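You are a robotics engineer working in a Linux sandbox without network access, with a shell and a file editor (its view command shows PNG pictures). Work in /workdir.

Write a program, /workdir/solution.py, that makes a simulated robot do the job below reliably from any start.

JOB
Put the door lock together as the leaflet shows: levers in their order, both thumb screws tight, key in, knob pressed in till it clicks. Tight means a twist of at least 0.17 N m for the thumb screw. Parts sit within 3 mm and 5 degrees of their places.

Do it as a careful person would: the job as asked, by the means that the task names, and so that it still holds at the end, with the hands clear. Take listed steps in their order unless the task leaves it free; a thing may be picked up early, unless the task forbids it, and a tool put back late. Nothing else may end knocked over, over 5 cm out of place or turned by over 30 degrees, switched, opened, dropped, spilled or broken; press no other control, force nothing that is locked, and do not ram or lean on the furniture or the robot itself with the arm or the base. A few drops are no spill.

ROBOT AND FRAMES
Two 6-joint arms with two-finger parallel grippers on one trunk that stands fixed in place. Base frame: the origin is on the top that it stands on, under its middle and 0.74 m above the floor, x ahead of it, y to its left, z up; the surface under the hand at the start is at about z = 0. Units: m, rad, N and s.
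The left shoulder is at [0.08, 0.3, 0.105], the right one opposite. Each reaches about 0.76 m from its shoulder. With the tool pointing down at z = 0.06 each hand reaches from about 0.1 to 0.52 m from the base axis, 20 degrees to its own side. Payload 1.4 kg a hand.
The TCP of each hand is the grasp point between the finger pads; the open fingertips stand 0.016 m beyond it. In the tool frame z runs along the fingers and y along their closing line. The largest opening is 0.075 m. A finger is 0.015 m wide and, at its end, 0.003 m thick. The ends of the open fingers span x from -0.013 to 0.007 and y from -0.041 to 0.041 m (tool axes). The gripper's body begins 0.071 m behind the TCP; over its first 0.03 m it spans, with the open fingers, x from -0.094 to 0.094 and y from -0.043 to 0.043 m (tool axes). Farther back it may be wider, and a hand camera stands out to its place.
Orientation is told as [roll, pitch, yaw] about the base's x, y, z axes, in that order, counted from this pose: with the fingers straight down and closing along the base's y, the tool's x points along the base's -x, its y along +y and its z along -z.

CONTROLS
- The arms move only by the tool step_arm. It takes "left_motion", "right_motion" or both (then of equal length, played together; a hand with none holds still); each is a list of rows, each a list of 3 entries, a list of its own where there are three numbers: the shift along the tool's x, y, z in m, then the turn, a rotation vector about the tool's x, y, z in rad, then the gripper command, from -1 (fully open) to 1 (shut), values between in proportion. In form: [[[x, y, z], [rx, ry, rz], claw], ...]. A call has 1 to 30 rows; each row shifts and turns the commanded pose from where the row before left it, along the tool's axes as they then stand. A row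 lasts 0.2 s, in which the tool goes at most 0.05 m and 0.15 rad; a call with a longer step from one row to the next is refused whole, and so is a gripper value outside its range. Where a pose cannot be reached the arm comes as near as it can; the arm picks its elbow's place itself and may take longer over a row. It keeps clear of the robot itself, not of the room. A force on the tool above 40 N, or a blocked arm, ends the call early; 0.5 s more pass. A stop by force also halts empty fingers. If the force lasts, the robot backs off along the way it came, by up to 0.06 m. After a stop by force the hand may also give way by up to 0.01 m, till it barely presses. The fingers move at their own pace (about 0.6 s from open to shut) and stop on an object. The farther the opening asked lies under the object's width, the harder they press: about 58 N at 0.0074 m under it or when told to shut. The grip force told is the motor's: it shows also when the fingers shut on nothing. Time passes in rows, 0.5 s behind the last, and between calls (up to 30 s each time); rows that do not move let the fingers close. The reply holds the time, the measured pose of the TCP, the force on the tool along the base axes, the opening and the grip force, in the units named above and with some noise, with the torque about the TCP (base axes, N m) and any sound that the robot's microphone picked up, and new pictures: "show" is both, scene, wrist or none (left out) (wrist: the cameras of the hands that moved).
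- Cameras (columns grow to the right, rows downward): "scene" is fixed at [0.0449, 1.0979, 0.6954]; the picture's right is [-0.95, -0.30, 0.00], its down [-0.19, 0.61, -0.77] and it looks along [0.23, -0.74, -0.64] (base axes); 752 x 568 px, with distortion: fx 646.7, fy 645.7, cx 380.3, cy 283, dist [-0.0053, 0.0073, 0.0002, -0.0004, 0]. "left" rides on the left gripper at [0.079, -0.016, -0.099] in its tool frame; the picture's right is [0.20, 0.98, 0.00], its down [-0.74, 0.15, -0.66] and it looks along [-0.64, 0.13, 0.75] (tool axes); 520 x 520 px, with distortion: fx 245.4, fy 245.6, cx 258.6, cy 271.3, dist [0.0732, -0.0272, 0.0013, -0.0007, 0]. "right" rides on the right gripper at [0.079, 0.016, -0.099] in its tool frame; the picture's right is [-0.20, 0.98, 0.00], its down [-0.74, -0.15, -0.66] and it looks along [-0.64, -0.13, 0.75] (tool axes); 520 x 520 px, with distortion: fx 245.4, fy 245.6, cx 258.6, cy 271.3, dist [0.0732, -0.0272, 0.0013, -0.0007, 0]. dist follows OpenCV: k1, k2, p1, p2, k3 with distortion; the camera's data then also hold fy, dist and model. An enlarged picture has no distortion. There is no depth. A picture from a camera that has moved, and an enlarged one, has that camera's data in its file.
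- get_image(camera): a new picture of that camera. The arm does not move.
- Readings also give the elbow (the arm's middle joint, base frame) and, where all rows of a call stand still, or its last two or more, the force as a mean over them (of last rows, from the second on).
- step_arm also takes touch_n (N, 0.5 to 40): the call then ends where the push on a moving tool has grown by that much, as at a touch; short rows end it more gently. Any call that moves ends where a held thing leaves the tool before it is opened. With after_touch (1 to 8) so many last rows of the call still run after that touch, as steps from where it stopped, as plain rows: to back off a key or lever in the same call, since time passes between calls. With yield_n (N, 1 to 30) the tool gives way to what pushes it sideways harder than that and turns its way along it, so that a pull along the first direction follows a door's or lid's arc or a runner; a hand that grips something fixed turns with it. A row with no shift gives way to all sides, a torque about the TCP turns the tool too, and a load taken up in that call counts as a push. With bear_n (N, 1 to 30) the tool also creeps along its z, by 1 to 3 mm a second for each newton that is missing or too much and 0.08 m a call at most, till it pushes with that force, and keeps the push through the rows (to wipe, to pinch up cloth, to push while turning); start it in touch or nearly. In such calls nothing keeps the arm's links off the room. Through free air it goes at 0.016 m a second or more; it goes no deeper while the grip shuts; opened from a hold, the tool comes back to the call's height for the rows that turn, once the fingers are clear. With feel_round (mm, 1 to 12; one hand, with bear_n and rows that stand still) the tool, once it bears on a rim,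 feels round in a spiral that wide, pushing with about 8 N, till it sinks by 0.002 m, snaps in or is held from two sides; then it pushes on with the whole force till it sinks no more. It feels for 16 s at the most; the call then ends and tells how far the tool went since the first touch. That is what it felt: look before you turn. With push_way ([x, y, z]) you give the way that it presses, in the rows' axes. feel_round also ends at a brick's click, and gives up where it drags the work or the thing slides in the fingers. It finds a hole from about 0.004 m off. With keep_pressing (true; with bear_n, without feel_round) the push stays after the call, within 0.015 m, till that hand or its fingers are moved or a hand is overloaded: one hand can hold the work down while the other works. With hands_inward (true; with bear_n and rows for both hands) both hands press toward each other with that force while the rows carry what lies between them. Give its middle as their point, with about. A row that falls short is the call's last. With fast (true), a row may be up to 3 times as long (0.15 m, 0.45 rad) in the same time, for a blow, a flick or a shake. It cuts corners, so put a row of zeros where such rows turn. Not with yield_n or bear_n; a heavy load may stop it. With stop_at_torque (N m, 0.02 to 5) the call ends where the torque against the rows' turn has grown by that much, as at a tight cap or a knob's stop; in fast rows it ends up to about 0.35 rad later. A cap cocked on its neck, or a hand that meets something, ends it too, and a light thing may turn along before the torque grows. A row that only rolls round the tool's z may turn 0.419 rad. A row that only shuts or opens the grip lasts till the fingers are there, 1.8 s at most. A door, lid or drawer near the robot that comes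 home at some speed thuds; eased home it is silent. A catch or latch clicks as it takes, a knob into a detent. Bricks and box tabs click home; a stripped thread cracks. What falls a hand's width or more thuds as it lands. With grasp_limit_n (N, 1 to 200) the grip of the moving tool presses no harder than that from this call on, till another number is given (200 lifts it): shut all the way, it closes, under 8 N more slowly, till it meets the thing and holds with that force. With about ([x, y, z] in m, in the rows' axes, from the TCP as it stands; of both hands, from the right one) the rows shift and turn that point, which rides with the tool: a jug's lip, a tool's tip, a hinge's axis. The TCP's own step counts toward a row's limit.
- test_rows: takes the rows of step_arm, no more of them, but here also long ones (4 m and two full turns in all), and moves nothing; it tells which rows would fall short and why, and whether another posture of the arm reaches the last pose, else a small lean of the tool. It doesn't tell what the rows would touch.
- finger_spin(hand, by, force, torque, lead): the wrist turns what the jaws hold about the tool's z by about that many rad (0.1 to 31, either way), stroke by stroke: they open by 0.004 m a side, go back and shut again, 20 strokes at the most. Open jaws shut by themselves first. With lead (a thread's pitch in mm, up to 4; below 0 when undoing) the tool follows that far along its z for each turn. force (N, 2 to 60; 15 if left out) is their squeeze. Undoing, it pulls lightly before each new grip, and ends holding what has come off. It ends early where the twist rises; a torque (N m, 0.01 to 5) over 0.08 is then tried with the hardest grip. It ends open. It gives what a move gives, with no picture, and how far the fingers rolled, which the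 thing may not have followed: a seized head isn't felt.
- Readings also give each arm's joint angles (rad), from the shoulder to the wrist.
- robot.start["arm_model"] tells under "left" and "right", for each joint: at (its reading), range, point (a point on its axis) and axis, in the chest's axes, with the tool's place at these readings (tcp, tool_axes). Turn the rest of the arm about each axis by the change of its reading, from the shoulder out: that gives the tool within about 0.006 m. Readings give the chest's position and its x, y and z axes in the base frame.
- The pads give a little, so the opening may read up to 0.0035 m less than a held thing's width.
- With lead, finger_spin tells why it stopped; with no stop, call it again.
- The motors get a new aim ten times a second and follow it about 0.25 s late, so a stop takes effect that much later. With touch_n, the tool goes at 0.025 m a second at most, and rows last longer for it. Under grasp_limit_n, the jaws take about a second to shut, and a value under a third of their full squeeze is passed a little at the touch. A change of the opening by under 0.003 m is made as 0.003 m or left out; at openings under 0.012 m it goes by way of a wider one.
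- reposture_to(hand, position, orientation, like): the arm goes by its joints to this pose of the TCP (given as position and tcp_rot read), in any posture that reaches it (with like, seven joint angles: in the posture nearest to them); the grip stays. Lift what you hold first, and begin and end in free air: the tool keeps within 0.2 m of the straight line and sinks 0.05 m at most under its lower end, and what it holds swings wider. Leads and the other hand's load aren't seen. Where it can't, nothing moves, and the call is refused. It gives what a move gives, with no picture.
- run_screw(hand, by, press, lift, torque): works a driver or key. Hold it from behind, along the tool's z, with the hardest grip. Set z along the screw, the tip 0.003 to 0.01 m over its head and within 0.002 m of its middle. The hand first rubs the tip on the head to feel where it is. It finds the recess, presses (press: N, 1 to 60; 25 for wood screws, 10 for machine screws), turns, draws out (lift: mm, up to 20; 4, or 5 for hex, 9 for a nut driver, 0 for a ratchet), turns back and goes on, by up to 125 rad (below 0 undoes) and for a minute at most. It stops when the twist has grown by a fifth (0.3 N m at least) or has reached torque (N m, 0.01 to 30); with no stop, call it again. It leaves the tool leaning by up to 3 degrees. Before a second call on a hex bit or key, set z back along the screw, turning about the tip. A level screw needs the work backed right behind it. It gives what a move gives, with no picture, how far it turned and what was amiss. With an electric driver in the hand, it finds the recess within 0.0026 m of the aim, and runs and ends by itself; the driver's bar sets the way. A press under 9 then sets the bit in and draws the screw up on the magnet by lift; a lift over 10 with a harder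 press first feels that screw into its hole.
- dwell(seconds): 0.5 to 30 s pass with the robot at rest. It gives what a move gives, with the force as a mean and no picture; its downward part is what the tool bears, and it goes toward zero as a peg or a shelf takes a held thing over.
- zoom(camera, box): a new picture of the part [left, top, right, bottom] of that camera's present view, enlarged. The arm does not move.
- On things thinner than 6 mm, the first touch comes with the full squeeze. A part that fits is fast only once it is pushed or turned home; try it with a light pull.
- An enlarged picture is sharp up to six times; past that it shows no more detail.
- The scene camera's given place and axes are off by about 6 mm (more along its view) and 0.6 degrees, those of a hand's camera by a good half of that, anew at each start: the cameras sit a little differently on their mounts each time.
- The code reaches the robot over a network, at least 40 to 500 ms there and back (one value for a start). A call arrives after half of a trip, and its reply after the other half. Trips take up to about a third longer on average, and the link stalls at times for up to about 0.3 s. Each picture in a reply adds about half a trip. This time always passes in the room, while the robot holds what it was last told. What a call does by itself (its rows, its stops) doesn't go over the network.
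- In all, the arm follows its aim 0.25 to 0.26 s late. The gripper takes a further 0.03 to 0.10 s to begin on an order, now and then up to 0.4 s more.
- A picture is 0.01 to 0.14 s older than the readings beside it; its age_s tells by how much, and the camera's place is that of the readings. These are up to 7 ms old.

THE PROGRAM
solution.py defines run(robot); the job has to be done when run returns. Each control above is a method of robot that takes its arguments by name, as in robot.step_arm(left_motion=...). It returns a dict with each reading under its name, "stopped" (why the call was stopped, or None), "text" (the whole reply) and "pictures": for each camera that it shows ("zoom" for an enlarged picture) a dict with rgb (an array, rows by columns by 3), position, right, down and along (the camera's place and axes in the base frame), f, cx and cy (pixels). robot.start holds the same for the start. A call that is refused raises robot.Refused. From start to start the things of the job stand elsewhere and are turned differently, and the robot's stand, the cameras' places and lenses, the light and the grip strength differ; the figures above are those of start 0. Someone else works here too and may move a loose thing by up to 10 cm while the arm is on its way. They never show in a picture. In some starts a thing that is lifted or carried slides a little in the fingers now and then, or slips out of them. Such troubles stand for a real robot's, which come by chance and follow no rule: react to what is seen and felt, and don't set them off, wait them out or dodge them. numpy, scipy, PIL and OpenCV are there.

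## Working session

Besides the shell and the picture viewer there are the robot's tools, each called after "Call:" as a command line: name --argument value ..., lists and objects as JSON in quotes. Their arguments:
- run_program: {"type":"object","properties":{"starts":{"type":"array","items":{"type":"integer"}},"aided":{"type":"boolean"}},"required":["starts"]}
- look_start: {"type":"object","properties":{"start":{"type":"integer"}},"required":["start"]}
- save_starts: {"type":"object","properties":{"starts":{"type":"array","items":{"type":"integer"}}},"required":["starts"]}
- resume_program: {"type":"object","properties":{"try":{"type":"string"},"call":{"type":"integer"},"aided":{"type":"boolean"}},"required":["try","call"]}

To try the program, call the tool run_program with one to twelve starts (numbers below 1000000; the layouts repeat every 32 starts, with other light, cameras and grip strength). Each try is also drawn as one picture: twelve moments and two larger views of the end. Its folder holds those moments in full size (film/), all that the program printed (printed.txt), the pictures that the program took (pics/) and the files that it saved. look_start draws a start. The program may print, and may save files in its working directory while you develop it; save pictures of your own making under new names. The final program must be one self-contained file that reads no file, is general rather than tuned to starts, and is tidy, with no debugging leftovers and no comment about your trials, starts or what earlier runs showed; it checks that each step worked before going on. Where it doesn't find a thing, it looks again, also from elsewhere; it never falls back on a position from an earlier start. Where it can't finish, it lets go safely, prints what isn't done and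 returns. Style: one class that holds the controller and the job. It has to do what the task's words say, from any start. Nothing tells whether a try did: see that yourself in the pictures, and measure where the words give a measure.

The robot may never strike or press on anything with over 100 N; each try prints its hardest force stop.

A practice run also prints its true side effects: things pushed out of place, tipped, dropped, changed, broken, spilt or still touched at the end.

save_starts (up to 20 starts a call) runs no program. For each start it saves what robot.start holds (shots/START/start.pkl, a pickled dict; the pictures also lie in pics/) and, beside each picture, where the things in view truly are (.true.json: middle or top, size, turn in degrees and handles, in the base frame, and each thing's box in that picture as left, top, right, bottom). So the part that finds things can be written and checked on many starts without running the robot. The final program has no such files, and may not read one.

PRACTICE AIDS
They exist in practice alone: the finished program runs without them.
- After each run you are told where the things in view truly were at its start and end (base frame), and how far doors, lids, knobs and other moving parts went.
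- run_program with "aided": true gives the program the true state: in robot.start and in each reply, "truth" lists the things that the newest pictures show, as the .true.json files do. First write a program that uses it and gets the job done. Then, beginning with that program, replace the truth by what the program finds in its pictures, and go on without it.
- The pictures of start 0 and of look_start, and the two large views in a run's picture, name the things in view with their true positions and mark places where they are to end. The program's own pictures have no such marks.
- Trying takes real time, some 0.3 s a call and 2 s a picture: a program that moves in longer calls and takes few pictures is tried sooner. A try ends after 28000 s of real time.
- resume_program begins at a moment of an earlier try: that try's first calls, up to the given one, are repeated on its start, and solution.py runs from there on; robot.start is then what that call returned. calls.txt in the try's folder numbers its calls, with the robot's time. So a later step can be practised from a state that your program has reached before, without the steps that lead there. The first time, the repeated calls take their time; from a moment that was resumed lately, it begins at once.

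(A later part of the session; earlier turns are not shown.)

```bash
cd /workdir && cat src/p0_head.py src/p1_shapes.py src/p2_parts.py
```

```text
"""Puts the door lock together with the left arm, guided by its hand camera.

Things are found by fitting their known edges to the pictures. The lock case is the frame of reference
(origin under its middle, x toward the bolt ends, z up); each sight of it also corrects the arm's model.
"""
from functools import lru_cache
from types import SimpleNamespace as NS

import cv2
import numpy as np
from scipy import ndimage
from scipy.spatial import cKDTree
from scipy.spatial.transform import Rotation

MM, DEG = 1e-3, np.pi / 180
X, Y, Z = np.eye(3)


# ---------------------------------------------------------------- poses

def unit(v):
    v = np.asarray(v, float)
    return v / np.maximum(np.linalg.norm(v, axis=-1, keepdims=True), 1e-12)


def norm(v):
    return np.linalg.norm(v, axis=-1)


def turn(vector):
    vector = np.array(vector, float)
    return Rotation.from_rotvec(vector.reshape(-1, 3)).as_matrix().reshape(vector.shape + (3,))


def turn_of(p):
    return Rotation.from_matrix(p[..., :3, :3].reshape(-1, 3, 3)).as_rotvec().reshape(p.shape[:-2] + (3,))


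def pose(place=(0, 0, 0), axes=np.eye(3)):
    out = np.zeros(np.broadcast_shapes(np.shape(place)[:-1], np.shape(axes)[:-2]) + (4, 4))
    out[..., :3, :3], out[..., :3, 3], out[..., 3, 3] = axes, place, 1
    return out


def spun(vector):
    return pose(axes=turn(vector))


def inv(p):
    back = np.swapaxes(p[..., :3, :3], -1, -2)
    return pose(-(back @ p[..., :3, 3:])[..., 0], back)


def carry(p, points):
    """Points given in a pose's frame (or in each of several poses), in the outer frame."""
    points = np.asarray(points)
    return points @ np.swapaxes(p[..., :3, :3], -1, -2) + (p[..., None, :3, 3] if points.ndim > 1 else p[..., :3, 3])


def nudged(p, twist, pivot):
    """The pose turned about a pivot and shifted, both in the outer frame."""
    return pose(pivot + twist[..., :3], turn(twist[..., 3:])) @ pose(-pivot) @ p


def twist_to(p, q, pivot):
    """The twist about a pivot that takes pose p to pose q."""
    change = pose(-pivot) @ q @ inv(p) @ pose(pivot)
    return np.concatenate([change[..., :3, 3], turn_of(change)], -1)


def squared_up(axes):
    u, _, v = np.linalg.svd(axes)
    return u @ v


def spread(shift, angle):
    """An information matrix from standard deviations in mm and degrees."""
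    return np.diag(np.r_[np.broadcast_to(shift, 3) * MM, np.broadcast_to(angle, 3) * DEG] ** -2.0)


# ---------------------------------------------------------------- shapes, drawn in mm

def rect(x0, x1, y0, y1):
    return [(x0, y0), (x1, y0), (x1, y1), (x0, y1)]


def prism(ring, z0, z1, cut=False, top=None):
    """An upright solid over a ring of corners; `top` is the ring at z1 if it tapers."""
    low, high = np.c_[ring, np.full(len(ring), z0)], np.c_[ring if top is None else top, np.full(len(ring), z1)]
    return NS(kind='prism', low=low * 1.0, high=high * 1.0, cut=cut, hull=np.vstack([low, high]))


def lathe(profile, at=(0, 0), cut=False):
    """An upright round solid from its (radius, height) profile, listed from the bottom up."""
    profile = np.array(profile, float)
    hull = [(at[0] + s * r, at[1] + s * r, z) for r, z in profile for s in (-1, 1)]
    return NS(kind='lathe', profile=profile, at=np.array([*at, 0.0]), cut=cut, hull=np.array(hull))


def wire(line, radius):
    """A round wire along closely spaced points."""
    return NS(kind='wire', line=line, radius=radius, cut=False, hull=np.vstack([line - radius, line + radius]))


def post(x, y, a, b, z0, z1, z2, chamfer):
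    body, tip = (rect(x - a + c, x + a - c, y - b + c, y + b - c) for c in (0, chamfer))
    return [prism(body, z0, z1), prism(body, z1, z2, top=tip)]


def within(solid, p):
    if solid.kind == 'wire':
        return cKDTree(solid.line).query(p, distance_upper_bound=solid.radius)[0] < solid.radius
    if solid.kind == 'lathe':
        r, z = solid.profile.T
        return norm((p - solid.at)[:, :2]) < np.interp(p[:, 2], z + 1e-6 * np.arange(len(z)), r, left=-1, right=-1)
    x, y, z = p.T
    t = (z - solid.low[0, 2]) / (solid.high[0, 2] - solid.low[0, 2])
    corners = [low[:2, None] + t * (high - low)[:2, None] for low, high in zip(solid.low, solid.high)]
    odd = np.zeros(len(p), bool)
    for (ax, ay), (bx, by) in zip(corners, corners[1:] + corners[:1]):
        odd ^= ((ay > y) != (by > y)) & (((x - ax) * (by - ay) - (y - ay) * (bx - ax)) * (by - ay) < 0)
    return odd & (t > 0) & (t < 1)


def filled(solids, points):
    out = np.zeros(len(points), bool)
    for solid in solids:
        near = np.flatnonzero(((points > solid.hull.min(0)) & (points < solid.hull.max(0))).all(1))
        out[near[within(solid, points[near])]] = not solid.cut
    return out


def along(a, b, pitch):
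    n = max(1, round(norm(b - a) / pitch))
    return a + np.outer((np.arange(n) + 0.5) / n, b - a)


def solid_edges(solid, pitch):
    """Samples of a solid's edges (point, direction) and of its round sides (centre, axis, radius, slope)."""
    edges, sides = [], []
    if solid.kind == 'prism':
        ways = unit(np.roll(solid.low, -1, 0) - solid.low)
        sharp = np.sum(ways * np.roll(ways, 1, 0), 1) < 0.8
        lines = [pair for ring in (solid.low, solid.high) for pair in zip(ring, np.roll(ring, -1, 0))]
        for a, b in lines + list(zip(solid.low[sharp], solid.high[sharp])):
            edges += [(*p, *unit(b - a)) for p in along(a, b, pitch)]
    elif solid.kind == 'lathe':
        line = np.vstack([(0, solid.profile[0, 1]), solid.profile, (0, solid.profile[-1, 1])])
        ways = unit(np.diff(line, axis=0))
        for (r, z), before, after in zip(solid.profile, ways, ways[1:]):
            if before @ after < 0.8:
                for a in np.linspace(0, 2 * np.pi, max(12, int(2 * np.pi * r / pitch)), endpoint=False):
                    edges.append((*solid.at + (r * np.cos(a), r * np.sin(a), z), -np.sin(a), np.cos(a), 0))
        for a, b, way in zip(solid.profile, solid.profile[1:], ways[1:]):
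            if way[1] > 0.1 and not solid.cut:
                sides += [(*solid.at + z * Z, *Z, r, -way[0] / way[1]) for r, z in along(a, b, pitch)]
    else:
        every = max(1, round(pitch / norm(solid.line[1] - solid.line[0])))
        sides = [(*p, *way, solid.radius, 0) for p, way in zip(solid.line, unit(np.gradient(solid.line, axis=0)))][::every]
    return np.reshape(edges, (-1, 6)), np.reshape(sides, (-1, 8))


def build(solids, pitch=1.2, cell=0.5):
    """A shape (m): its edges and round sides for finding it, its filling and skin for sight and clearance."""
    edges, sides = (np.vstack(each) for each in zip(*(solid_edges(s, pitch) for s in solids)))
    across = unit(np.cross(edges[:, 3:], (0.37, 0.53, 0.76)))
    angles = np.linspace(0, 2 * np.pi, 24, endpoint=False)[:, None, None]
    ring = np.cos(angles) * across + np.sin(angles) * np.cross(edges[:, 3:], across)
    share = filled(solids, (edges[:, :3] + 0.2 * ring).reshape(-1, 3)).reshape(24, -1).sum(0)
    edges = edges[(share > 1) & (share < 23) & (np.abs(share - 12) > 1)]
    hull = np.vstack([s.hull for s in solids if not s.cut])
    low, high = hull.min(0), hull.max(0)
    shape = NS(edge=edges[:, :3] * MM, way=edges[:, 3:], centre=sides[:, :3] * MM, axis=sides[:, 3:6],
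               radius=sides[:, 6] * MM, slope=sides[:, 7], low=low * MM, high=high * MM, cell=cell * MM,
               middle=(low + high) / 2 * MM, size=norm(high - low) * MM, core=None, members=())
    if cell:
        corner = low - 1.13 * cell
        grid = np.zeros(np.ceil((high - corner) / cell + 1).astype(int), bool)
        for solid in solids:
            first, last = (np.clip((v - corner) / cell, 0, np.array(grid.shape) - 1).astype(int)
                           for v in (solid.hull.min(0), solid.hull.max(0)))
            for k in range(first[2], last[2] + 1):
                cells = np.mgrid[first[0]:last[0] + 1, first[1]:last[1] + 1, k:k + 1].reshape(3, -1).T
                grid[tuple(cells[within(solid, corner + (cells + 0.5) * cell)].T)] = not solid.cut
        shape.corner, shape.core = corner * MM, ndimage.binary_erosion(grid)
        skin = (corner + (np.argwhere(grid & ~shape.core) + 0.5) * cell) * MM
        shape.tree, shape.skin = cKDTree(thinned(skin, MM)), thinned(skin, 3 * MM)
    return shape


def thinned(points, spacing):
    cells = np.floor((points - points.min(0)) / spacing).astype(np.int64)
    return points[np.unique(cells @ (1, 1 << 20, 1 << 40), return_index=True)[1]]


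def block(x0, x1, y0, y1, z0, z1):
    return build([prism(rect(x0, x1, y0, y1), z0, z1)], pitch=3, cell=0)


def joined(members, middle, size):
    """One shape out of several (shape, pose), for finding them together."""
    return NS(members=members, middle=middle, size=size)


def in_core(shape, cells):
    return shape.core.ravel()[np.ravel_multi_index(cells.astype(np.int32).T, shape.core.shape, mode='clip')]


def distance(shape, points, most):
    """How far the points lie from the shape, up to a limit."""
    out = norm(np.maximum(np.maximum(shape.low - points, points - shape.high), 0))
    near = out < most
    if shape.core is not None and near.any():
        outside = ~in_core(shape, (points[near] - shape.corner) / shape.cell)
        out[near] = np.minimum(shape.tree.query(points[near], distance_upper_bound=most)[0] - shape.cell / 2, most) * outside
    return np.minimum(out, most)


def hidden(shape, points, eye):
    """Which points the shape hides from the eye (all in the shape's frame)."""
    rays = unit(eye - points) + 1e-12
    a, b = (shape.low - points) / rays, (shape.high - points) / rays
    enter, leave = np.maximum(np.minimum(a, b).max(1), 0.5 * MM), np.minimum(np.maximum(a, b).min(1), norm(eye - points))
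    if shape.core is None:
        return leave > enter + MM
    out, live = np.zeros(len(points), bool), np.flatnonzero(leave > enter)
    start = ((points + rays * np.minimum(enter, 1)[:, None] - shape.corner) / shape.cell).astype(np.float32)
    rays, left, steps = rays.astype(np.float32), (leave - enter) / shape.cell, np.arange(0, 36, 1.5, dtype=np.float32)
    while len(live):
        out[live] = in_core(shape, start[live, None] + rays[live, None] * steps[:, None]).any(0)
        steps = steps + 36
        live = live[~out[live] & (left[live] > steps[0])]
    return out


def in_sight(points, eye, things):
    """Which points none of the things (shape, pose) hides."""
    out = np.ones(len(points), bool)
    if len(points):
        way = unit(points.mean(0) - eye)
        cone = np.arccos(np.clip(unit(points - eye) @ way, -1, 1).min())
    for shape, place in things:
        middle = carry(place, shape.middle) - eye
        if out.any() and np.arccos(min(unit(middle) @ way, 1)) < cone + 2 * np.arctan(shape.size / 2 / norm(middle)):
            out[out] = ~hidden(shape, carry(inv(place), points[out]), carry(inv(place), eye))
    return out


def outline(shape, place, eye, others=(), most=None):
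    """The shape's edge points that the eye sees, with the normals of their planes of sight, in the outer frame."""
    if shape.members:
        each = [(member, place @ where) for member, where in shape.members]
        found = [outline(*it, eye, [*others, *each[:i], *each[i + 1:]], most) for i, it in enumerate(each)]
        return tuple(np.vstack(v) for v in zip(*found))
    e = carry(inv(place), eye)
    every = 1 + (len(shape.edge) + 2 * len(shape.radius)) // most if most else 1
    points = shape.edge[::every]
    normals = np.cross(unit(points - e), shape.way[::every])
    keep = norm(normals) > 0.25
    points, normals = points[keep], unit(normals[keep])
    if len(shape.radius):
        centre, axis, radius, slope = (v[::every] for v in (shape.centre, shape.axis, shape.radius, shape.slope))
        height = np.sum((e - centre) * axis, 1)
        out = e - centre - height[:, None] * axis
        cos = ((radius - slope * height) / np.maximum(norm(out), 1e-9))[:, None]
        keep = np.abs(cos[:, 0]) < 0.97
        aside = np.sqrt(1 - np.minimum(cos ** 2, 1)) * np.cross(axis, unit(out))
        for side in (cos * unit(out) + aside, cos * unit(out) - aside):
            points = np.vstack([points, (centre + radius[:, None] * side)[keep]])
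            normals = np.vstack([normals, unit(side + slope[:, None] * axis)[keep]])
    keep = ~hidden(shape, points, e)
    points, normals = carry(place, points[keep]), normals[keep] @ place[:3, :3].T
    keep = in_sight(points, eye, others)
    return points[keep], normals[keep]


# ---------------------------------------------------------------- the lock, its board and the hand

PILLARS = ((-58, -2), (52, 2))
SPINDLE, KEYHOLE = (-20, 26), (-5, -41)
TABLE = -12 * MM
TIP = 16 * MM


def case_solids():
    solids = [prism(rect(-75.75, 75.75, -51.8, 51.8), 0, 27), prism(rect(-72, 72, -48.1, 48.1), 7, 27, cut=True),
              prism(rect(72, 75.75, 14.2, 37.8), 7, 27, cut=True), prism(rect(72, 75.75, -34.7, -9.3), 7, 27, cut=True),
              lathe([(8.2, 4), (8.2, 7)], SPINDLE, cut=True), lathe([(4, 4), (4, 7)], KEYHOLE, cut=True),
              lathe([(7, 7), (7, 10.2), (2.95, 10.2), (2.95, 24.6), (1.9, 26.6)], (-55, -22)),
              *post(18, -22, 2.95, 2.95, 7, 25.2, 26.5, 1.3)]
    for at in PILLARS:
        solids += [lathe([(5.9, 7), (5.9, 26.15)], at), lathe([(2.9, 10), (2.9, 26.15)], at, cut=True)]
    for y in (18.4, 33.6):
        solids += [prism(rect(21, 29, y - 2.95, y + 2.95), 7, 16.6), prism(rect(-72, -60.2, y - 1.5, y + 1.5), 7, 14.5)]
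    return solids


def latch_solids():
    return [prism(rect(-67.5, -5.2, -20.8, 20.8), 0, 11.9), prism(rect(-63.3, -10.5, -17.25, 17.25), 0, 11.9, cut=True),
            prism(rect(-5.2, 33.4, -3.8, 3.8), 0, 11.9),
            prism([(33.4, -10.7), (55.2, -10.7), (67.2, 8), (67.2, 10.7), (33.4, 10.7)], 0, 18.8)]


def follower_solids():
    return [lathe([(7.5, 0), (7.5, 3), (8.95, 3), (8.95, 22.8), (7.45, 22.8), (7.45, 26.8), (6.6, 28)]),
            prism(rect(-4.33, 4.33, -4.33, 4.33), 0, 28, cut=True),
            prism(rect(-16.9, -12.5, -13.9, 13.9), 3.1, 14.9), prism(rect(-12.5, -5, -4.05, 4.05), 3.1, 14.9)]


def spring_solids():
    return [lathe([(5.5, 0), (5.5, 26)])]


def dead_bolt_solids():
    return [prism(rect(-62.5, 25.1, -11.9, 11.9), 0, 3.85), prism(rect(25.1, 62.3, -11.9, 11.9), 0, 18.9),
            prism(rect(-13.2, -2.6, -3.77, 3.77), 0, 3.85, cut=True)]


def lever_solids(belly):
    def corner(x, y, start):
        return [(x + 4.9 * np.cos(a), y + 4.9 * np.sin(a)) for a in (start + np.linspace(0, 90, 5)) * DEG]

    ring = (corner(-45.1, -6.1, 180) + [(-10.4, -11), (-0.3, belly), (17.8, belly), (26, -11)]
            + corner(45.1, -6.1, 270) + corner(45.1, 6.1, 0) + corner(-45.1, 6.1, 90))
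    gate = [(24.4, -4.15), (39.4, -4.15), (39.4, 0), (45, 0), (45, 4.15), (24.4, 4.15)]
    return [prism(ring, 0, 4.35), lathe([(3.65, 0), (3.65, 4.35)], (-41, 0), cut=True), prism(gate, 0, 4.35, cut=True)]


def cover_solids():
    x, y = KEYHOLE
    return [prism(rect(-75.8, 75.8, -51.8, 51.8), 0, 3), lathe([(14.8, 3), (14.8, 15)], SPINDLE),
            lathe([(8.9, 0), (8.9, 15)], SPINDLE, cut=True), lathe([(3.9, 0), (3.9, 3)], KEYHOLE, cut=True),
            prism(rect(-18.5, x, y - 2.35, y + 2.35), 0, 3, cut=True),
            *(lathe([(3.5, 0), (3.5, 3)], at, cut=True) for at in PILLARS)]


def screw_solids():
    return [lathe([(2.5, 0), (2.5, 11.2), (11.35, 11.2), (11.35, 23.4), (9.9, 25)])]


def key_solids():
    a = np.linspace(0, 2 * np.pi, 300)
    return [lathe([(3, 0), (3, 51)]), prism(rect(-12.5, -2, -1.7, 1.7), 4, 20),
            wire(np.c_[10.65 * np.sin(a), 0 * a, 62 - 10.65 * np.cos(a)], 2.4)]


def knob_solids():
    ball = [(23 * np.cos(a), 67 + 17.7 * np.sin(a)) for a in np.linspace(-65, 85, 16) * DEG]
    return [prism(rect(-2.8, 2.8, -2.8, 2.8), 0, 2, top=rect(-4, 4, -4, 4)), prism(rect(-4, 4, -4, 4), 2, 36),
            lathe([(12, 36), (12, 38), (8.4, 41), (8.4, 50.9)] + ball)]


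def board_shapes():
    """The board, the battens round the case and the rests for the parts."""
    blocks = [(-400, 400, -165, 165, -12, 0), (-50, 50, 53, 63, 0, 6), (-50, 50, -63, -53, 0, 6), (77, 87, -20, 20, 0, 6),
              (-87, -77, -20, 20, 0, 6), (-262, -232, 11, 19, 0, 3)]
    rests = [[prism(rect(-184, -140, -3, 33), 0, 4), lathe([(8.2, 0), (8.2, 4)], (-162, 15), cut=True)],
             [prism(rect(-362, -334, 1, 29), 0, 40), prism(rect(-352.8, -343.2, 10.2, 19.8), 0, 40, cut=True)],
             [prism(rect(-105, -15, -137, -113), 0, 14), *(lathe([(3.2, 0), (3.2, 14)], (x, -125), cut=True) for x in (-91, -29))],
             [prism(rect(36, 76, -137, -113), 0, 28), lathe([(4, 0), (4, 28)], (56, -125), cut=True),
              prism(rect(42, 56, -127.4, -122.6), 0, 28, cut=True)]]
    return [block(*size) for size in blocks] + [build(solids, pitch=2, cell=0.8) for solids in rests]


FINGER = np.array([(16, -5.7, 5.7, 0, 2.9), (-11, -29.2, 6.3, 0.76, 7.3), (-40, -54.3, 6.6, 2.5, 19),
                   (-54, -80, 7, 3, 26), (-71, -95, 7, 3, 30)])  # z, then x from .. to, then y from .. to


def finger_shape(side):
    rings = [rect(x0, x1, side * y0, side * y1) for _, x0, x1, y0, y1 in FINGER]
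    shape = build([prism(rings[i + 1], FINGER[i + 1, 0], FINGER[i, 0], top=rings[i]) for i in range(4)], cell=0.8)
    plain = shape.edge[:, 2] > -36 * MM
    shape.edge, shape.way = shape.edge[plain], shape.way[plain]
    return shape


@lru_cache
def hand_points(opening):
    """Points (m) on the fingers, the gripper's body and the camera in the tool's frame, with the room each needs."""
    points = []
    for z in (16, 14, 11.5, 9, 6, 3, 0, -4, -8, -13, -19, -26, -34, -43, -54, -64):
        x0, x1, y0, y1 = (np.interp(-z, -FINGER[:, 0], column) for column in FINGER.T[1:])
        for x in np.linspace(x0, x1, 5 if z > -10 else 7):
            points += [(x, side * (opening / MM / 2 + y), z, (16 - z) / 14) for y in (y0, y1) for side in (-1, 1)]
    points += [(x, y, z, 8) for x in np.linspace(-93, 7, 8) for y in np.linspace(-43, 43, 7) for z in (-72, -98)]
    points += [(x, -16, -99, 20) for x in (30, 55, 79)] + [(-82, 0, -110, 20), (-44, 0, -125, 38)]
    return np.array(points) * MM


def tipped(roll, pitch):
    return turn(Y * pitch * DEG) @ turn(X * roll * DEG)


def pinch(point, across, width, depth, cost=0.0, turns=(0,)):
    """Grips across a point from all round, the fingertips so far past it: the tool's pose, the width and a cost."""
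    start = pose(np.array(point) * MM, np.c_[np.cross(across, -Z), across, -Z])
    grips = [spun(a * DEG * Z) @ start @ spun(flip * Z) @ spun(lean * DEG * Y) @ pose((depth * MM - TIP) * Z)
             for a in turns for flip in (0, np.pi) for lean in np.arange(0, 360, 9)]
    return [(grip, width * MM, cost) for grip in grips]


def make_part(solids, seat, rests, grips, fold=1, hue=None, sway=9, clear=0.3):
    """A part: its place in the lock, the ways it can lie (roll, pitch), its grips, its turns of symmetry, its hue,
    how far it may lie tilted (degrees) and the merit from which a sight of it counts."""
    shape = build(solids)
    grips = [(grip, width, cost) for grip, width, cost in grips
             if distance(shape, carry(grip, hand_points(round(width + 3 * MM, 3))[:, :3]), MM).min() > 0.6 * MM]
    grips, widths, costs = (np.array(each) for each in zip(*grips))
    count = min(fold, 48)
    return NS(shape=shape, seat=pose(np.array(seat) * MM), rests=[tipped(*rest) for rest in rests], homes=[], grips=grips, widths=widths,
              costs=costs, fold=fold, turns=spun(np.outer(np.arange(count) * 2 * np.pi / count, Z)), hue=hue, sway=sway, clear=clear)


def lock_parts():
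    """The parts in the order of the leaflet."""
    flat, sides, half = [(0, 0), (180, 0)], [(90, 0), (-90, 0)], np.arange(0, 180, 10)
    grips = [grip for x in (10, 14, 18, 22) for depth in (3, 0) for grip in pinch((x, 0, 6), Y, 7.6, depth, abs(x - 14) / 20 + (3 - depth) / 3)]
    grips += pinch((43, 0, 9), Y, 21.4, 3, 1.5) + pinch((-14, 0, 6), Y, 41.6, 2, 1.5)
    parts = {'latch bolt': make_part(latch_solids(), (24.7, 26, 7), [(0, 0), (180, -4)], grips, hue=38)}
    grips = pinch((0, 0, 16), Y, 17.9, 4, 0, half) + pinch((0, 0, 20), Y, 17.9, 3.5, 0.5, half) + pinch((-4, 0, 10), X, 25.9, 3, 0.8)
    parts['follower'] = make_part(follower_solids(), (*SPINDLE, 4), flat + [(0, -90), (90, 15), (-90, 15)], grips, hue=22)
    spring = parts['spring'] = make_part(spring_solids(), (-70.5, 26, 12.5), [(0, 90)], pinch((0, 0, 18.5), Y, 11, 3.5), np.inf, None, 2, 0.17)
    spring.seat[:3, :3] = tipped(0, 90)
    spring.turns = np.vstack([spring.turns, pose(26 * MM * Z, tipped(0, 180)) @ spring.turns])
    grips = [grip for x in (32, 36) for depth in (3.5, 0) for grip in pinch((x, 0, 9.5), Y, 23.8, depth, (3.5 - depth) / 5)]
    grips += pinch((43.7, 0, 11.5), X, 37.2, 3, 1) + pinch((17, 0, 2), Y, 23.8, 1.2, 2) + pinch((46, 0, 9.5), Y, 23.8, 3.5, 1)
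    parts['dead bolt'] = make_part(dead_bolt_solids(), (26.7, -22, 7), [(0, 0), (180, -9)] + sides, grips)
    grips = pinch((-18, 0, 2.2), Y, 22, 3.7) + pinch((-18, 0, 2.2), Y, 22, 1.4, 1)
    for name, belly, z, hue in (('brass', -9.5, 10.9, 38), ('copper', -8, 15.3, 23), ('blue', -6.5, 19.6, 214)):
        parts[name + ' lever'] = make_part(lever_solids(belly), (-14, -22, z), flat, grips, hue=hue)
    grips = [grip for a in range(-45, 46, 15) for grip in pinch((0, 0, 9), turn(Z * (37.6 + a) * DEG) @ Y, 29.6, 4, (a / 40) ** 2)]
    parts['cover'] = make_part(cover_solids(), (0, 0, 27), [(0, 0)], [(pose(np.r_[SPINDLE, 0] * MM) @ g, w, c) for g, w, c in grips])
    for name, at in zip(('first screw', 'second screw'), PILLARS):
        parts[name] = make_part(screw_solids(), (*at, 18.8), flat + [(0, 90), (0, 52)], pinch((0, 0, 18), Y, 22.7, 4), np.inf, 38, clear=0.27)
    key = parts['key'] = make_part(key_solids(), (*KEYHOLE, 4), sides, pinch((0, 0, 62), Y, 4.8, 8) + pinch((0, 0, 62), X, 26.1, 1.5, 1),
                                   clear=0.25)
    key.homes = [pose((0.056, -0.125, 0), tipped(roll, pitch)) for roll in (-2, 2) for pitch in (-4, 2)]
    parts['knob'] = make_part(knob_solids(), (*SPINDLE, 6), [(0, 75), (0, 88), (0, 0)], pinch((0, 0, 67), Y, 46, 9, 0, half[:9]), 4)
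    return parts
```

```bash
cd /workdir && cat src/p3_vision.py src/p4_ctrl.py
```

```text
# ---------------------------------------------------------------- pictures

def make_view(picture):
    """A picture without distortion, its camera's pose and the strength and direction of its edges."""
    rgb, f, centre = picture['rgb'], picture['f'], np.array([picture['cx'], picture['cy']])
    if 'dist' in picture:
        lens, plain = (np.array([[f, 0, centre[0]], [0, fy, centre[1]], [0, 0, 1]]) for fy in (picture['fy'], f))
        rgb = cv2.undistort(rgb, lens, np.array(picture['dist'], float), None, plain)
    tensor = edge_tensor(rgb)
    noise = max(float(np.sqrt(np.median(tensor[..., 0] + tensor[..., 2]))), 0.002)
    axes = squared_up(np.c_[picture['right'], picture['down'], picture['along']])
    return NS(rgb=rgb, f=f, centre=centre, pose=pose(picture['position'], axes), tensor=tensor / noise ** 2, noise=noise,
              mask=np.pad(np.ones(np.array(rgb.shape[:2]) - 6, np.uint8), 3), maps={})


def edge_tensor(rgb):
    level = cv2.GaussianBlur(rgb.astype(np.float32), (0, 0), 0.7)
    local = cv2.GaussianBlur(level, (0, 0), 4) + 40
    gx, gy = (cv2.Scharr(level, -1, *d, scale=1 / 32) / local for d in ((1, 0), (0, 1)))
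    return np.dstack([(gx * gx).mean(2), (gx * gy).mean(2), (gy * gy).mean(2)])


def altered(view, **changes):
    return NS(**{**vars(view), 'maps': {}, **changes})


def px_per_mm(view, point):
    return view.f * MM / max(project(view, point)[1], 0.05)


def disc(width):
    return cv2.getStructuringElement(cv2.MORPH_ELLIPSE, (int(width) | 1,) * 2)


def sharp(view):
    """Which pixels lie on a sharp edge."""
    return (view.tensor[..., 0] + view.tensor[..., 2] > max(0.03 / view.noise, 4.5) ** 2).astype(np.uint8)


def coiled(view, point):
    """A view that shows only the patches full of fine edges, as a coil spring makes them."""
    scale = px_per_mm(view, point)
    patches = cv2.morphologyEx(cv2.morphologyEx(sharp(view), cv2.MORPH_CLOSE, disc(2.4 * scale)), cv2.MORPH_OPEN, disc(5 * scale))
    return altered(view, tensor=edge_tensor(cv2.GaussianBlur(100 + 100 * patches, (0, 0), 0.4 * scale)[..., None].repeat(3, 2)) / view.noise ** 2)


def project(view, points):
    p = carry(inv(view.pose), points)
    return view.centre + view.f * p[..., :2] / np.maximum(p[..., 2:], 1e-3), p[..., 2]


def sight(view, pixels):
    """The directions in which the camera sees these pixels."""
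    p = (np.asarray(pixels, float) - view.centre) / view.f
    return unit(np.concatenate([p, np.ones_like(p[..., :1])], -1) @ view.pose[:3, :3].T)


def ground(view, pixels, height=0.0):
    """Where the rays through these pixels meet a level."""
    rays, eye = sight(view, pixels), view.pose[:3, 3]
    return eye + rays * (height - eye[2]) / np.minimum(rays[..., 2:], -0.1)


def in_picture(view, pixels):
    x, y = np.clip(np.round(pixels), 0, np.array(view.mask.shape[::-1]) - 1).astype(int).T
    return view.mask[y, x] > 0


def edge_strength(tensor, nx, ny):
    """How surely an edge with this normal lies here, from 0 to 1, and its plain contrast."""
    across = tensor[..., 0] * nx * nx + 2 * tensor[..., 1] * nx * ny + tensor[..., 2] * ny * ny
    clear = np.sqrt(np.maximum(across - 3 * (tensor[..., 0] + tensor[..., 2] - across) - 4, 0))
    return clear / (clear + 4), np.sqrt(np.maximum(across, 0))


def edge_peaks(view, points, normals, reach):
    """For each model point, the picture's edges along its normal: px per m there, their offsets (px) and weights."""
    pixels, depth = project(view, points)
    flat = normals @ view.pose[:3, :2]
    gain, flat, steps = view.f / depth / norm(flat), unit(flat), np.arange(-reach, reach + 1.0)
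    at = (pixels[:, None] + steps[:, None] * flat[:, None]).astype(np.float32)
    sure, size = edge_strength(cv2.remap(view.tensor, at, None, cv2.INTER_LINEAR), flat[:, :1], flat[:, 1:])
    a, b, c = size[:, :-2], size[:, 1:-1], size[:, 2:]
    peak = (b >= a) & (b > c)
    return gain, steps[1:-1] + np.where(peak, 0.5 * (a - c) / np.minimum(a - 2 * b + c, -1e-9), 0), sure[:, 1:-1] * peak


def refine(view, shape, place, prior, others=(), widths=(4, 2, 1, 0.7), expected=None, most=None):
    """Fit a shape's pose to the view's edges. `prior` is the information matrix of the expected pose."""
    expected = place if expected is None else expected
    pivot = carry(expected, shape.middle)
    for width in widths:
        points, normals = outline(shape, place, view.pose[:3, 3], others, most)
        keep = in_picture(view, project(view, points)[0])
        if keep.sum() < 12:
            return NS(pose=place, score=0.0, count=0, share=0.0, info=prior, points=points)
        points, normals = points[keep], normals[keep]
        gain, offsets, weights = edge_peaks(view, points, normals, int(3 * width) + 4)
        rows = np.c_[normals, np.cross(points - pivot, normals)] * gain[:, None]
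        step, pull = np.zeros(6), twist_to(place, expected, pivot)
        for _ in range(8):
            miss = offsets - (rows @ step)[:, None]
            like = weights * np.exp(-0.5 * (miss / width) ** 2)
            trust = like / (like.sum(1, keepdims=True) + 0.15) / (2 * width) ** 2
            info = (rows.T * trust.sum(1)) @ rows + prior
            step += np.linalg.solve(info, rows.T @ (trust * miss).sum(1) + prior @ (pull - step))
        place = nudged(place, step, pivot)
    score = (weights * np.exp(-0.5 * (miss / 1.2) ** 2)).max(1)
    return NS(pose=place, score=float(score.mean()), count=len(score), share=keep.mean(), info=info, points=points)


def edge_maps(view, shrink):
    """Blurred maps of the edges in each of 12 directions, at a coarser scale."""
    if shrink not in view.maps:
        maps = []
        for a in np.arange(12, dtype=np.float32) * np.float32(np.pi / 12):
            sure = edge_strength(view.tensor, np.cos(a), np.sin(a))[0]
            sure = cv2.dilate(cv2.blur(sure, (3, 3)), np.ones((shrink | 1,) * 2))[::shrink, ::shrink]
            maps.append(cv2.GaussianBlur(sure, (0, 0), 0.7))
        view.maps[shrink] = np.array(maps) - 0.5 * np.mean(maps, 0)
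    return view.maps[shrink]


def slide(view, shape, places, reach, others=(), shrink=3, level=False):
    """Shift each pose across the picture (or along the table) to where its edges fit; gives (score, pose), best first."""
    eye, out = view.pose[:3, 3], []
    r = int(np.ceil(reach * view.f / max(project(view, carry(places[0], shape.middle))[1], 0.05) / shrink))
    padded = np.pad(edge_maps(view, shrink), ((0, 0), (2 * r, 2 * r), (2 * r, 2 * r)))
    windows = np.lib.stride_tricks.sliding_window_view(padded, (2 * r + 1, 2 * r + 1), (1, 2))
    for place in places:
        points, normals = outline(shape, place, eye, others, 500)
        cells = np.round(project(view, points)[0] / shrink).astype(int) + r
        keep = ((cells >= 0) & (cells < windows.shape[2:0:-1])).all(1)
        flat = normals[keep] @ view.pose[:3, :2]
        bins = np.round(np.arctan2(flat[:, 1], flat[:, 0]) / np.pi * 12).astype(int) % 12
        total = windows[bins, cells[keep, 1], cells[keep, 0]].sum(0) / (len(points) + 10)
        middle = carry(place, shape.middle)
        best = np.array(np.unravel_index(total.argmax(), total.shape)[::-1])
        pixel = project(view, middle)[0] + (best - r) * shrink
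        if level:
            moved = pose(ground(view, pixel, middle[2]) - middle) @ place
        else:
            moved = nudged(place, np.r_[0, 0, 0, np.cross(unit(middle - eye), sight(view, pixel))], eye)
        out.append((float(total.max()), moved))
    return sorted(out, key=lambda each: -each[0])


def hue_at(view, shape, place, others):
    """The hue (degrees) of a shape's visible skin, or None where glare or greyness hides it."""
    points = carry(place, shape.skin)
    pixels = project(view, points[in_sight(points, view.pose[:3, 3], [(shape, place), *others])])[0]
    x, y = np.round(pixels[in_picture(view, pixels)]).astype(int).T
    colours = view.rgb[y, x]
    plain = (colours.max(1) < 248) & (np.ptp(colours, axis=1) > 0.2 * colours.max(1) + 5)
    if plain.sum() < max(10, 0.2 * len(plain)):
        return None
    return 2.0 * np.median(cv2.cvtColor(colours[None, plain], cv2.COLOR_RGB2HSV)[0, :, 0])


def lying_about(shape, rests, fold, spot):
    """Poses in which a shape may lie on a spot."""
    out = []
    for rest in rests:
        points = shape.skin @ rest.T
        place = pose(spot - np.r_[(rest @ shape.middle)[:2], points[:, 2].min()], rest)
        span = 2 * np.pi / (fold if abs(rest[2, 2]) > 0.99 else 1)
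        count = max(1, int(np.ceil(span * max(norm(np.ptp(points, axis=0)[:2]), 0.045) / 0.011)))
        out.append(nudged(place, np.outer(np.arange(count) * span / count, np.eye(6)[5]), spot))
    return out


# ---------------------------------------------------------------- the robot at work

JOINTS = [0, 1, 3, 4, 5, 6]
MID = np.array([0, 0.4, 1.5, 1.2, 1.57, 0])
SHOULDER, WRIST = np.array([(0, 1, 0, 0, 0, 0), (0, 0, 0, 1, 1, 1)])
DRAG = np.array([5, 14, 14, 10, 12, 12]) * 1e-3  # how far a moving joint trails its command
SHAKE = np.array([7, 18, 18, -13, 15, 14]) * 1e-3  # a change of command that just frees a resting joint
WIDE = 0.075
FIELD = np.array([(0.07, -0.08), (0.64, 0.8)])  # the part of the table that the left arm can work on
BALLS = np.array([(0, 45, 5, 19), (0, -45, 5, 19), (-74, 42, -85, 56), (-74, -42, -85, 56), (-22, 42, -75, 56), (-22, -42, -75, 56),
                  (77, -16, -99, 30), (-44, 0, -170, 40)]) * MM  # about the room that the robot keeps between its hand and itself
# Likely size of the arm's flaws. Per joint: offset, gain, give under weight, play; then the stand's and camera's pose.
FLAWS = np.array([[40, 30, 30, 40, 30, 50], [3, 8, 8, 10, 4, 3], [1, 20, 20, 150, 150, 10], [3, 1, 1, 1, 1.5, 1.5],
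                  [30, 30, 10, 15, 25, 50], [3.5, 3.5, 3.5, 5, 5, 5]]) * 1e-3


class Stuck(Exception):
    """The job cannot go on."""


class Locksmith:
    def __init__(self, robot):
        self.robot = robot
        start = robot.start
        model = start['arm_model']['left']
        chest = pose(start['chest position'], np.array(start['chest axes']).T)
        self.rest, self.limits = np.array(model['at'])[JOINTS], np.array(model['range'])[JOINTS]
        self.axes = unit(np.array(model['axis'])[JOINTS]) @ chest[:3, :3].T
        self.points = carry(chest, np.array(model['point'])[JOINTS])
        self.flange = chest @ pose(model['tcp'], squared_up(np.array(model['tool_axes']).T))
        self.screws = np.zeros((6, 4, 4))
        self.screws[:, :3, :3] = np.cross(np.eye(3), self.axes[:, None])
        self.screws[:, :3, 3] = np.cross(self.points, self.axes)
        self.stand, self.local, self.flaws, self.sightings = pose((0, 0, TABLE)), np.eye(4), np.zeros((6, 6)), []
        self.way, self.bias, self.opening, self.held = np.zeros(6), np.zeros(6), WIDE, None
        self.read(start)
        self.command, self.astray = self.q, False
        self.mount = inv(self.chain(self.q)[0]) @ make_view(start['pictures']['left']).pose
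        self.mount_seen = np.zeros(6), np.zeros((6, 6))
        self.fingers = [finger_shape(side) for side in (1, -1)]
        self.body = block(-95, 10, -45, 45, -101, -68)
        self.case = build(case_solids(), pitch=1.8)
        self.parts, self.things, self.merits, self.fixed, self.seated = lock_parts(), {}, {}, [], []
        self.bounds = {'unseen': (block(-1000, 1000, -1000, 1000, 0, 90), np.eye(4))}

    # ------------------------------------------------------------ the arm's model

    def chain(self, q):
        """The tool's pose and the joints' axes and points, as the arm itself reckons them."""
        link, axes, points = np.eye(4), [], []
        for i, screw in enumerate(self.screws):
            angle = (q[..., i] - self.rest[i])[..., None, None]
            link = link @ (np.eye(4) + np.sin(angle) * screw + (1 - np.cos(angle)) * (screw @ screw))
            axes.append(link[..., :3, :3] @ self.axes[i])
            points.append(carry(link, self.points[i]))
        return link @ self.flange, np.stack(axes, -2), np.stack(points, -2)

    def arm(self, q, way=0, flaws=None):
        """The same as they truly lie in the lock's frame, by the flaws known so far."""
        offset, gain, give, play, stand, _ = np.moveaxis(self.flaws if flaws is None else flaws, -2, 0)
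        tool, axes, points = self.chain(q)
        lever = np.sum(np.cross(points - carry(tool, (-0.04, 0, -0.09))[..., None, :], Z) * axes, -1)
        tool, axes, points = self.chain(q + offset + gain * (q - MID) + give * lever + play * way)
        stand = self.local @ self.stand @ pose(stand[..., :3], turn(stand[..., 3:]))
        return stand @ tool, axes @ np.swapaxes(stand[..., :3, :3], -1, -2), carry(stand, points)

    def tool(self):
        return self.arm(self.q, self.way)[0]

    def lens(self, flaws=None):
        """The camera's true pose on the hand."""
        mount = (self.flaws if flaws is None else flaws)[..., 5, :]
        return nudged(self.mount, mount, self.mount[:3, 3])

    @staticmethod
    def jacobian(axes, points, at):
        return np.swapaxes(np.concatenate([np.cross(axes, at[..., None, :] - points), axes], -1), -1, -2)

    def solve(self, goals, seed=None, model=None, firm=1.0, margin=0.03):
        """Joint angles for tool poses and whether they reach them; with `firm` < 1 the tool's lean may give way."""
        model = model or self.arm
        if seed is None:
            _, axes, points = model(MID)
            out = carry(goals, (-0.044, 0, -0.165)) - points[0]
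            heading = np.arctan2(np.sum(out * axes[1], -1), out @ np.cross(axes[1], Z))
            side = (turn(heading[..., None] * Z) @ axes[1])[..., None, :] @ goals[..., :3, :3]
            seed = MID + heading[..., None] * np.eye(6)[0] * np.sign(axes[0, 2])
            seed[..., 5] = np.arctan2(side[..., 0, 0], side[..., 0, 1]) * -np.sign(axes[5, 2])
        low, high = self.limits[:, 0] + margin, self.limits[:, 1] - margin
        q, weight = np.clip(seed + np.zeros(goals.shape[:-2] + (6,)), low, high), np.repeat([1, 0.2 * firm], 3)
        for _ in range(16):
            tool, axes, points = model(q)
            miss = np.concatenate([(goals - tool)[..., :3, 3], turn_of(goals @ inv(tool))], -1) * weight
            if np.abs(miss).max() < 1e-6:
                break
            rates = self.jacobian(axes, points, tool[..., :3, 3]) * weight[:, None]
            for _ in range(2):
                back = np.swapaxes(rates, -1, -2)
                step = np.linalg.solve(back @ rates + 1e-5 * np.eye(6), back @ miss[..., None])[..., 0]
                rates = rates * ~((q <= low) & (step < 0) | (q >= high) & (step > 0))[..., None, :]
            q = np.clip(q + step / np.maximum(np.abs(step).max(-1, keepdims=True) / 0.4, 1), low, high)
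        return q, norm(miss) < 0.3 * MM

    def calibrate(self):
        """Fit the arm's flaws to all sightings of the lock and of the fingers."""
        q, way, seen, pivot, weight = (np.array(v) for v in zip(*self.sightings[:12], *self.sightings[12:][-60:]))
        for _ in range(3):
            trials = self.flaws + np.vstack([np.zeros(36), 1e-5 * np.eye(36)]).reshape(37, 1, 6, 6)
            miss = twist_to(self.arm(q, way, trials)[0] @ self.lens(trials), seen, pivot)
            miss = (weight @ miss[..., None])[..., 0]
            miss = (miss / np.sqrt(1 + np.sum(miss[0] ** 2, -1, keepdims=True) / 30)).reshape(37, -1)
            rates, prior = (miss[0] - miss[1:]) / 1e-5, np.diag(FLAWS.ravel() ** -2.0)
            pull = -prior @ self.flaws.ravel()
            prior[30:, 30:] += self.mount_seen[1]
            pull[30:] += self.mount_seen[1] @ (self.mount_seen[0] - self.flaws[5])
            self.flaws = self.flaws + np.linalg.solve(rates @ rates.T + prior, rates @ miss[0] + pull).reshape(6, 6)

    # ------------------------------------------------------------ moving

    def read(self, reply):
        self.reply, self.q = reply, np.array(reply['left_joint angles'])[JOINTS]
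        self.gap = reply['left_finger_gap']

    def rows(self, line):
        """The steps of the tool between joint angles."""
        tools = self.chain(np.array(line))[0]
        steps = inv(tools[:-1]) @ tools[1:]
        return [[step[:3, 3].tolist(), spin.tolist(), 1 - 2 * self.opening / WIDE] for step, spin in zip(steps, turn_of(steps))]

    def play(self, commands, **limits):
        """Send joint commands, one a row. Tells whether all were carried out."""
        line = [self.command]
        for command in np.clip(commands, self.limits[:, 0] + 0.002, self.limits[:, 1] - 0.002):
            line += list(np.linspace(line[-1], command, int(self.stride(line[-1], command) / 0.045) + 2)[1:])
        for first in range(0, len(line) - 1, 30):
            self.read(self.robot.step_arm(left_motion=self.rows(line[first:first + 31]), **limits))
            self.command = line[first:first + 31][-1]
            if self.reply['stopped'] or 'out of reach' in self.reply['text']:
                self.command, self.astray = self.q + self.bias, True
                return False
        return True

    def stride(self, a, b):
        """The length of a step between joint angles: the tool's shift, or its turn at 0.32 m a radian."""
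        step = inv(self.chain(a)[0]) @ self.chain(b)[0]
        return np.maximum(norm(step[..., :3, 3]), 0.32 * norm(turn_of(step)))

    def resync(self):
        """After the robot has changed its own command, give it a known one. This needs free air."""
        command = np.clip(self.q + self.bias, self.limits[:, 0] + 0.01, self.limits[:, 1] - 0.01)
        tool = self.chain(command)[0]
        try:
            self.read(self.robot.reposture_to(hand='left', position=tool[:3, 3].tolist(), like=np.insert(command, 2, 0).tolist(),
                                              orientation=Rotation.from_matrix(tool[:3, :3] * (-1, 1, -1)).as_euler('xyz').tolist()))
            self.command, self.astray = command, False
        except self.robot.Refused:
            pass

    def glide(self, path, pace, free=True, **limits):
        """Follow joint angles at so many m a row, leading each joint by its drag. In free air, learn its sag."""
        path = np.vstack([self.q, path])
        rows = np.r_[0, np.cumsum(self.stride(path[:-1], path[1:]) / pace + 1e-9)]
        times = np.linspace(0, rows[-1], int(np.ceil(rows[-1])) + 1)
        line = np.stack([np.interp(times, rows, column) for column in path.T], 1)
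        lead = np.tanh(np.diff(line, axis=0) / 0.002)
        lead = np.vstack([lead[:1], (lead[1:] + lead[:-1]) / 2, lead[-1:]])
        done = self.play(line + self.bias + DRAG * lead, **limits)
        self.way = np.where(np.abs(lead[-1]) > 0.5, np.sign(lead[-1]), self.way)
        if done and free:
            self.learn(path[-1], 0.35 * (np.abs(lead[-1]) > 0.9))
        return done

    def learn(self, aim, gain):
        """Take up a share of each joint's miss, and most of what friction cannot account for."""
        miss = aim - self.q
        self.bias = self.bias + gain * miss + np.sign(miss) * np.maximum(np.abs(miss) - np.where(gain, 0.007, 1.5 * DRAG), 0) * (1 - gain)

    def shake(self, aim, joints=1, free=True, size=2.3):
        """Bring joints to rest at their aims by a dying quiver, which takes the friction out."""
        sizes = np.linspace(size, 1, 8) * (-1) ** np.arange(8)
        self.play(np.where(joints, aim + self.bias, self.command) + np.outer(np.r_[sizes, 0], SHAKE * joints))
        self.way = self.way * (1 - joints)
        if free:
            self.learn(np.where(joints, aim, self.q), (0.4 + 0.3 * WRIST) * joints)

    def dip(self, angle, free):
        """Turn the shoulder alone, which raises or lowers the hand along a true arc."""
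        aim = np.where(SHOULDER, angle, self.q)
        way = np.sign(aim - self.q)
        end = np.where(SHOULDER, aim + self.bias + DRAG * way, self.command)
        self.play(np.linspace(self.command, end, int(norm(end - self.command) / 0.01) + 2)[1:])
        if free:
            self.learn(np.where(SHOULDER, aim, self.q), 0.4 * SHOULDER)

    def line_to(self, goal, count=6):
        """Joint angles along the straight way of the tool to a pose."""
        here = self.tool()
        way = twist_to(here, goal, here[:3, 3])
        return self.solve(nudged(here, np.outer(np.arange(1, count + 1) / count, way), here[:3, 3]), self.q, margin=0.01)[0]

    def set_fingers(self, opening, **limits):
        self.opening = float(np.clip(opening, 0, WIDE))
        self.play([self.command] * 3, **limits)

    # ------------------------------------------------------------ keeping clear

    def known(self, *skip):
        """All things (shape, pose) that are known to lie on the table."""
        return self.fixed + [thing for name, thing in self.things.items() if name not in skip]

    def room(self, points, skip=(), most=0.03):
        """How far points lie from the table and the known things, up to a limit."""
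        flat = points.reshape(-1, 3)
        out, low, high = np.minimum(flat[:, 2] - TABLE, most), flat.min(0), flat.max(0)
        for shape, place in self.known(*skip) + list(self.bounds.values()):
            middle = carry(place, shape.middle)
            if norm(np.maximum(np.maximum(low - middle, middle - high), 0)) < shape.size / 2 + most:
                out = np.minimum(out, distance(shape, carry(inv(place), flat), most))
        return out.reshape(points.shape[:-1])

    def clearance(self, q, opening, skip=(), most=0.012, load=None):
        """The least room round the hand, the wrist and a load (points in the tool's frame) at joint angles."""
        tool, axes, points = self.arm(q)
        hand = hand_points(round(opening, 3))
        wrist = np.stack([points[..., 3, :], points[..., 4, :] + 0.03 * axes[..., 4, :], points[..., 5, :]], -2)
        fine, out = hand[:, 3] < 6 * MM, self.room(wrist, skip, 0.045 + most).min(-1) - 0.045
        for some in (hand[fine], hand[~fine]):
            out = np.minimum(out, (self.room(carry(tool, some[:, :3]), skip, most + some[:, 3].max()) - some[:, 3]).min(-1))
        if load is not None:
            out = np.minimum(out, self.room(carry(tool, load), skip, most).min(-1))
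        return np.minimum(out, most)

    def elbow_room(self, q):
        """About how far the hand keeps from the shoulder, the upper arm and the robot's pole."""
        tool, _, points = self.chain(q)
        balls, foot, out = carry(tool, BALLS[:, :3]), self.points[0] * (1, 1, 0), np.inf
        for a, b, radius in ((foot, foot + 0.08 * Z, 0.06), (points[..., 1:2, :], points[..., 2:3, :], 0.03), (0 * X, 0.4 * Z - 0.2 * X, 0.05)):
            share = np.clip(np.sum((balls - a) * (b - a), -1) / norm(b - a) ** 2, 0, 1)[..., None]
            out = np.minimum(out, (norm(balls - a - share * (b - a)) - BALLS[:, 3]).min(-1) - radius)
        return out

    def allowed(self, path):
        """Whether the robot would follow these joint angles; it is asked only where the hand comes near its body."""
        if self.elbow_room(path).min() > 0.025:
            return True
        line = np.vstack([self.command, path[::-1][::1 + len(path) // 30][::-1] + self.bias])
        return 'fall short' not in self.robot.test_rows(left_motion=self.rows(line))['text']

    def ways_to(self, goal):
        """Paths to joint angles, from the straight one to ever higher and wider ones."""
        ends = np.array([self.q, goal])
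        tools, _, points = self.arm(ends)
        out = (tools[:, :3, 3] - points[:, 0]) * (1, 1, 0)
        easier = unit(out) * (np.clip(norm(out), 0.27, np.maximum(norm(out) - 0.06, 0.3)) - norm(out))[:, None]
        for height in (-1, 0.05, 0.07, 0.09, 0.115, 0.14, 0.17, 0.21):
            for drawn in (0 * easier, easier)[:1 + (height > 0.06)]:
                rise = np.maximum(height - tools[:, 2, 3], 0)[:, None] * Z
                via = self.solve(pose([0.5 * rise + drawn * (norm(out) < 0.27)[:, None] / 4, rise + drawn]) @ tools, ends, firm=0.2)[0]
                marks = np.array([ends[0], via[0, 0], via[1, 0], via[1, 1], via[0, 1], ends[1]])
                counts = (self.stride(marks[:-1], marks[1:]) / 0.012).astype(int) + 2
                yield np.vstack([marks[:1]] + [np.linspace(a, b, n)[1:] for a, b, n in zip(marks, marks[1:], counts)])

    def travel(self, goal):
        """Go to joint angles by the lowest way that keeps clear of everything, also of things that may have been moved."""
        if self.astray:
            self.resync()
        self.local, best = np.eye(4), None
        load = carry(self.held.grip, thinned(self.held.shape.skin, 5 * MM)) if self.held else None
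        for path in self.ways_to(goal):
            room = self.clearance(path, max(self.gap, self.opening), most=0.025, load=load)
            gone = np.r_[0, np.cumsum(self.stride(path[:-1], path[1:]))]
            left, lowest = gone[-1] - gone, carry(self.arm(path)[0], TIP * Z[None] if load is None else load)[..., 2].min(1)
            spare = min((room - np.minimum(np.minimum(room[0] + 0.15 * gone, room[-1] + 0.15 * left) - MM, 0.014)).min(),
                        (lowest - np.minimum(np.minimum(lowest[0] + 0.3 * gone, lowest[-1] + 0.3 * left) - 0.01, 0.04)).min())
            if (best is None or spare > best[0]) and spare > -0.03 and self.allowed(path[1:]):
                best = spare, path, np.minimum(0.004 + 1.3 * room, 0.012 + 0.6 * np.minimum(gone, left))
                if spare >= 0:
                    break
        return best is not None and self.glide(best[1][1:], np.clip(best[2][1:], 0.005, 0.028 if self.held else 0.038))
```

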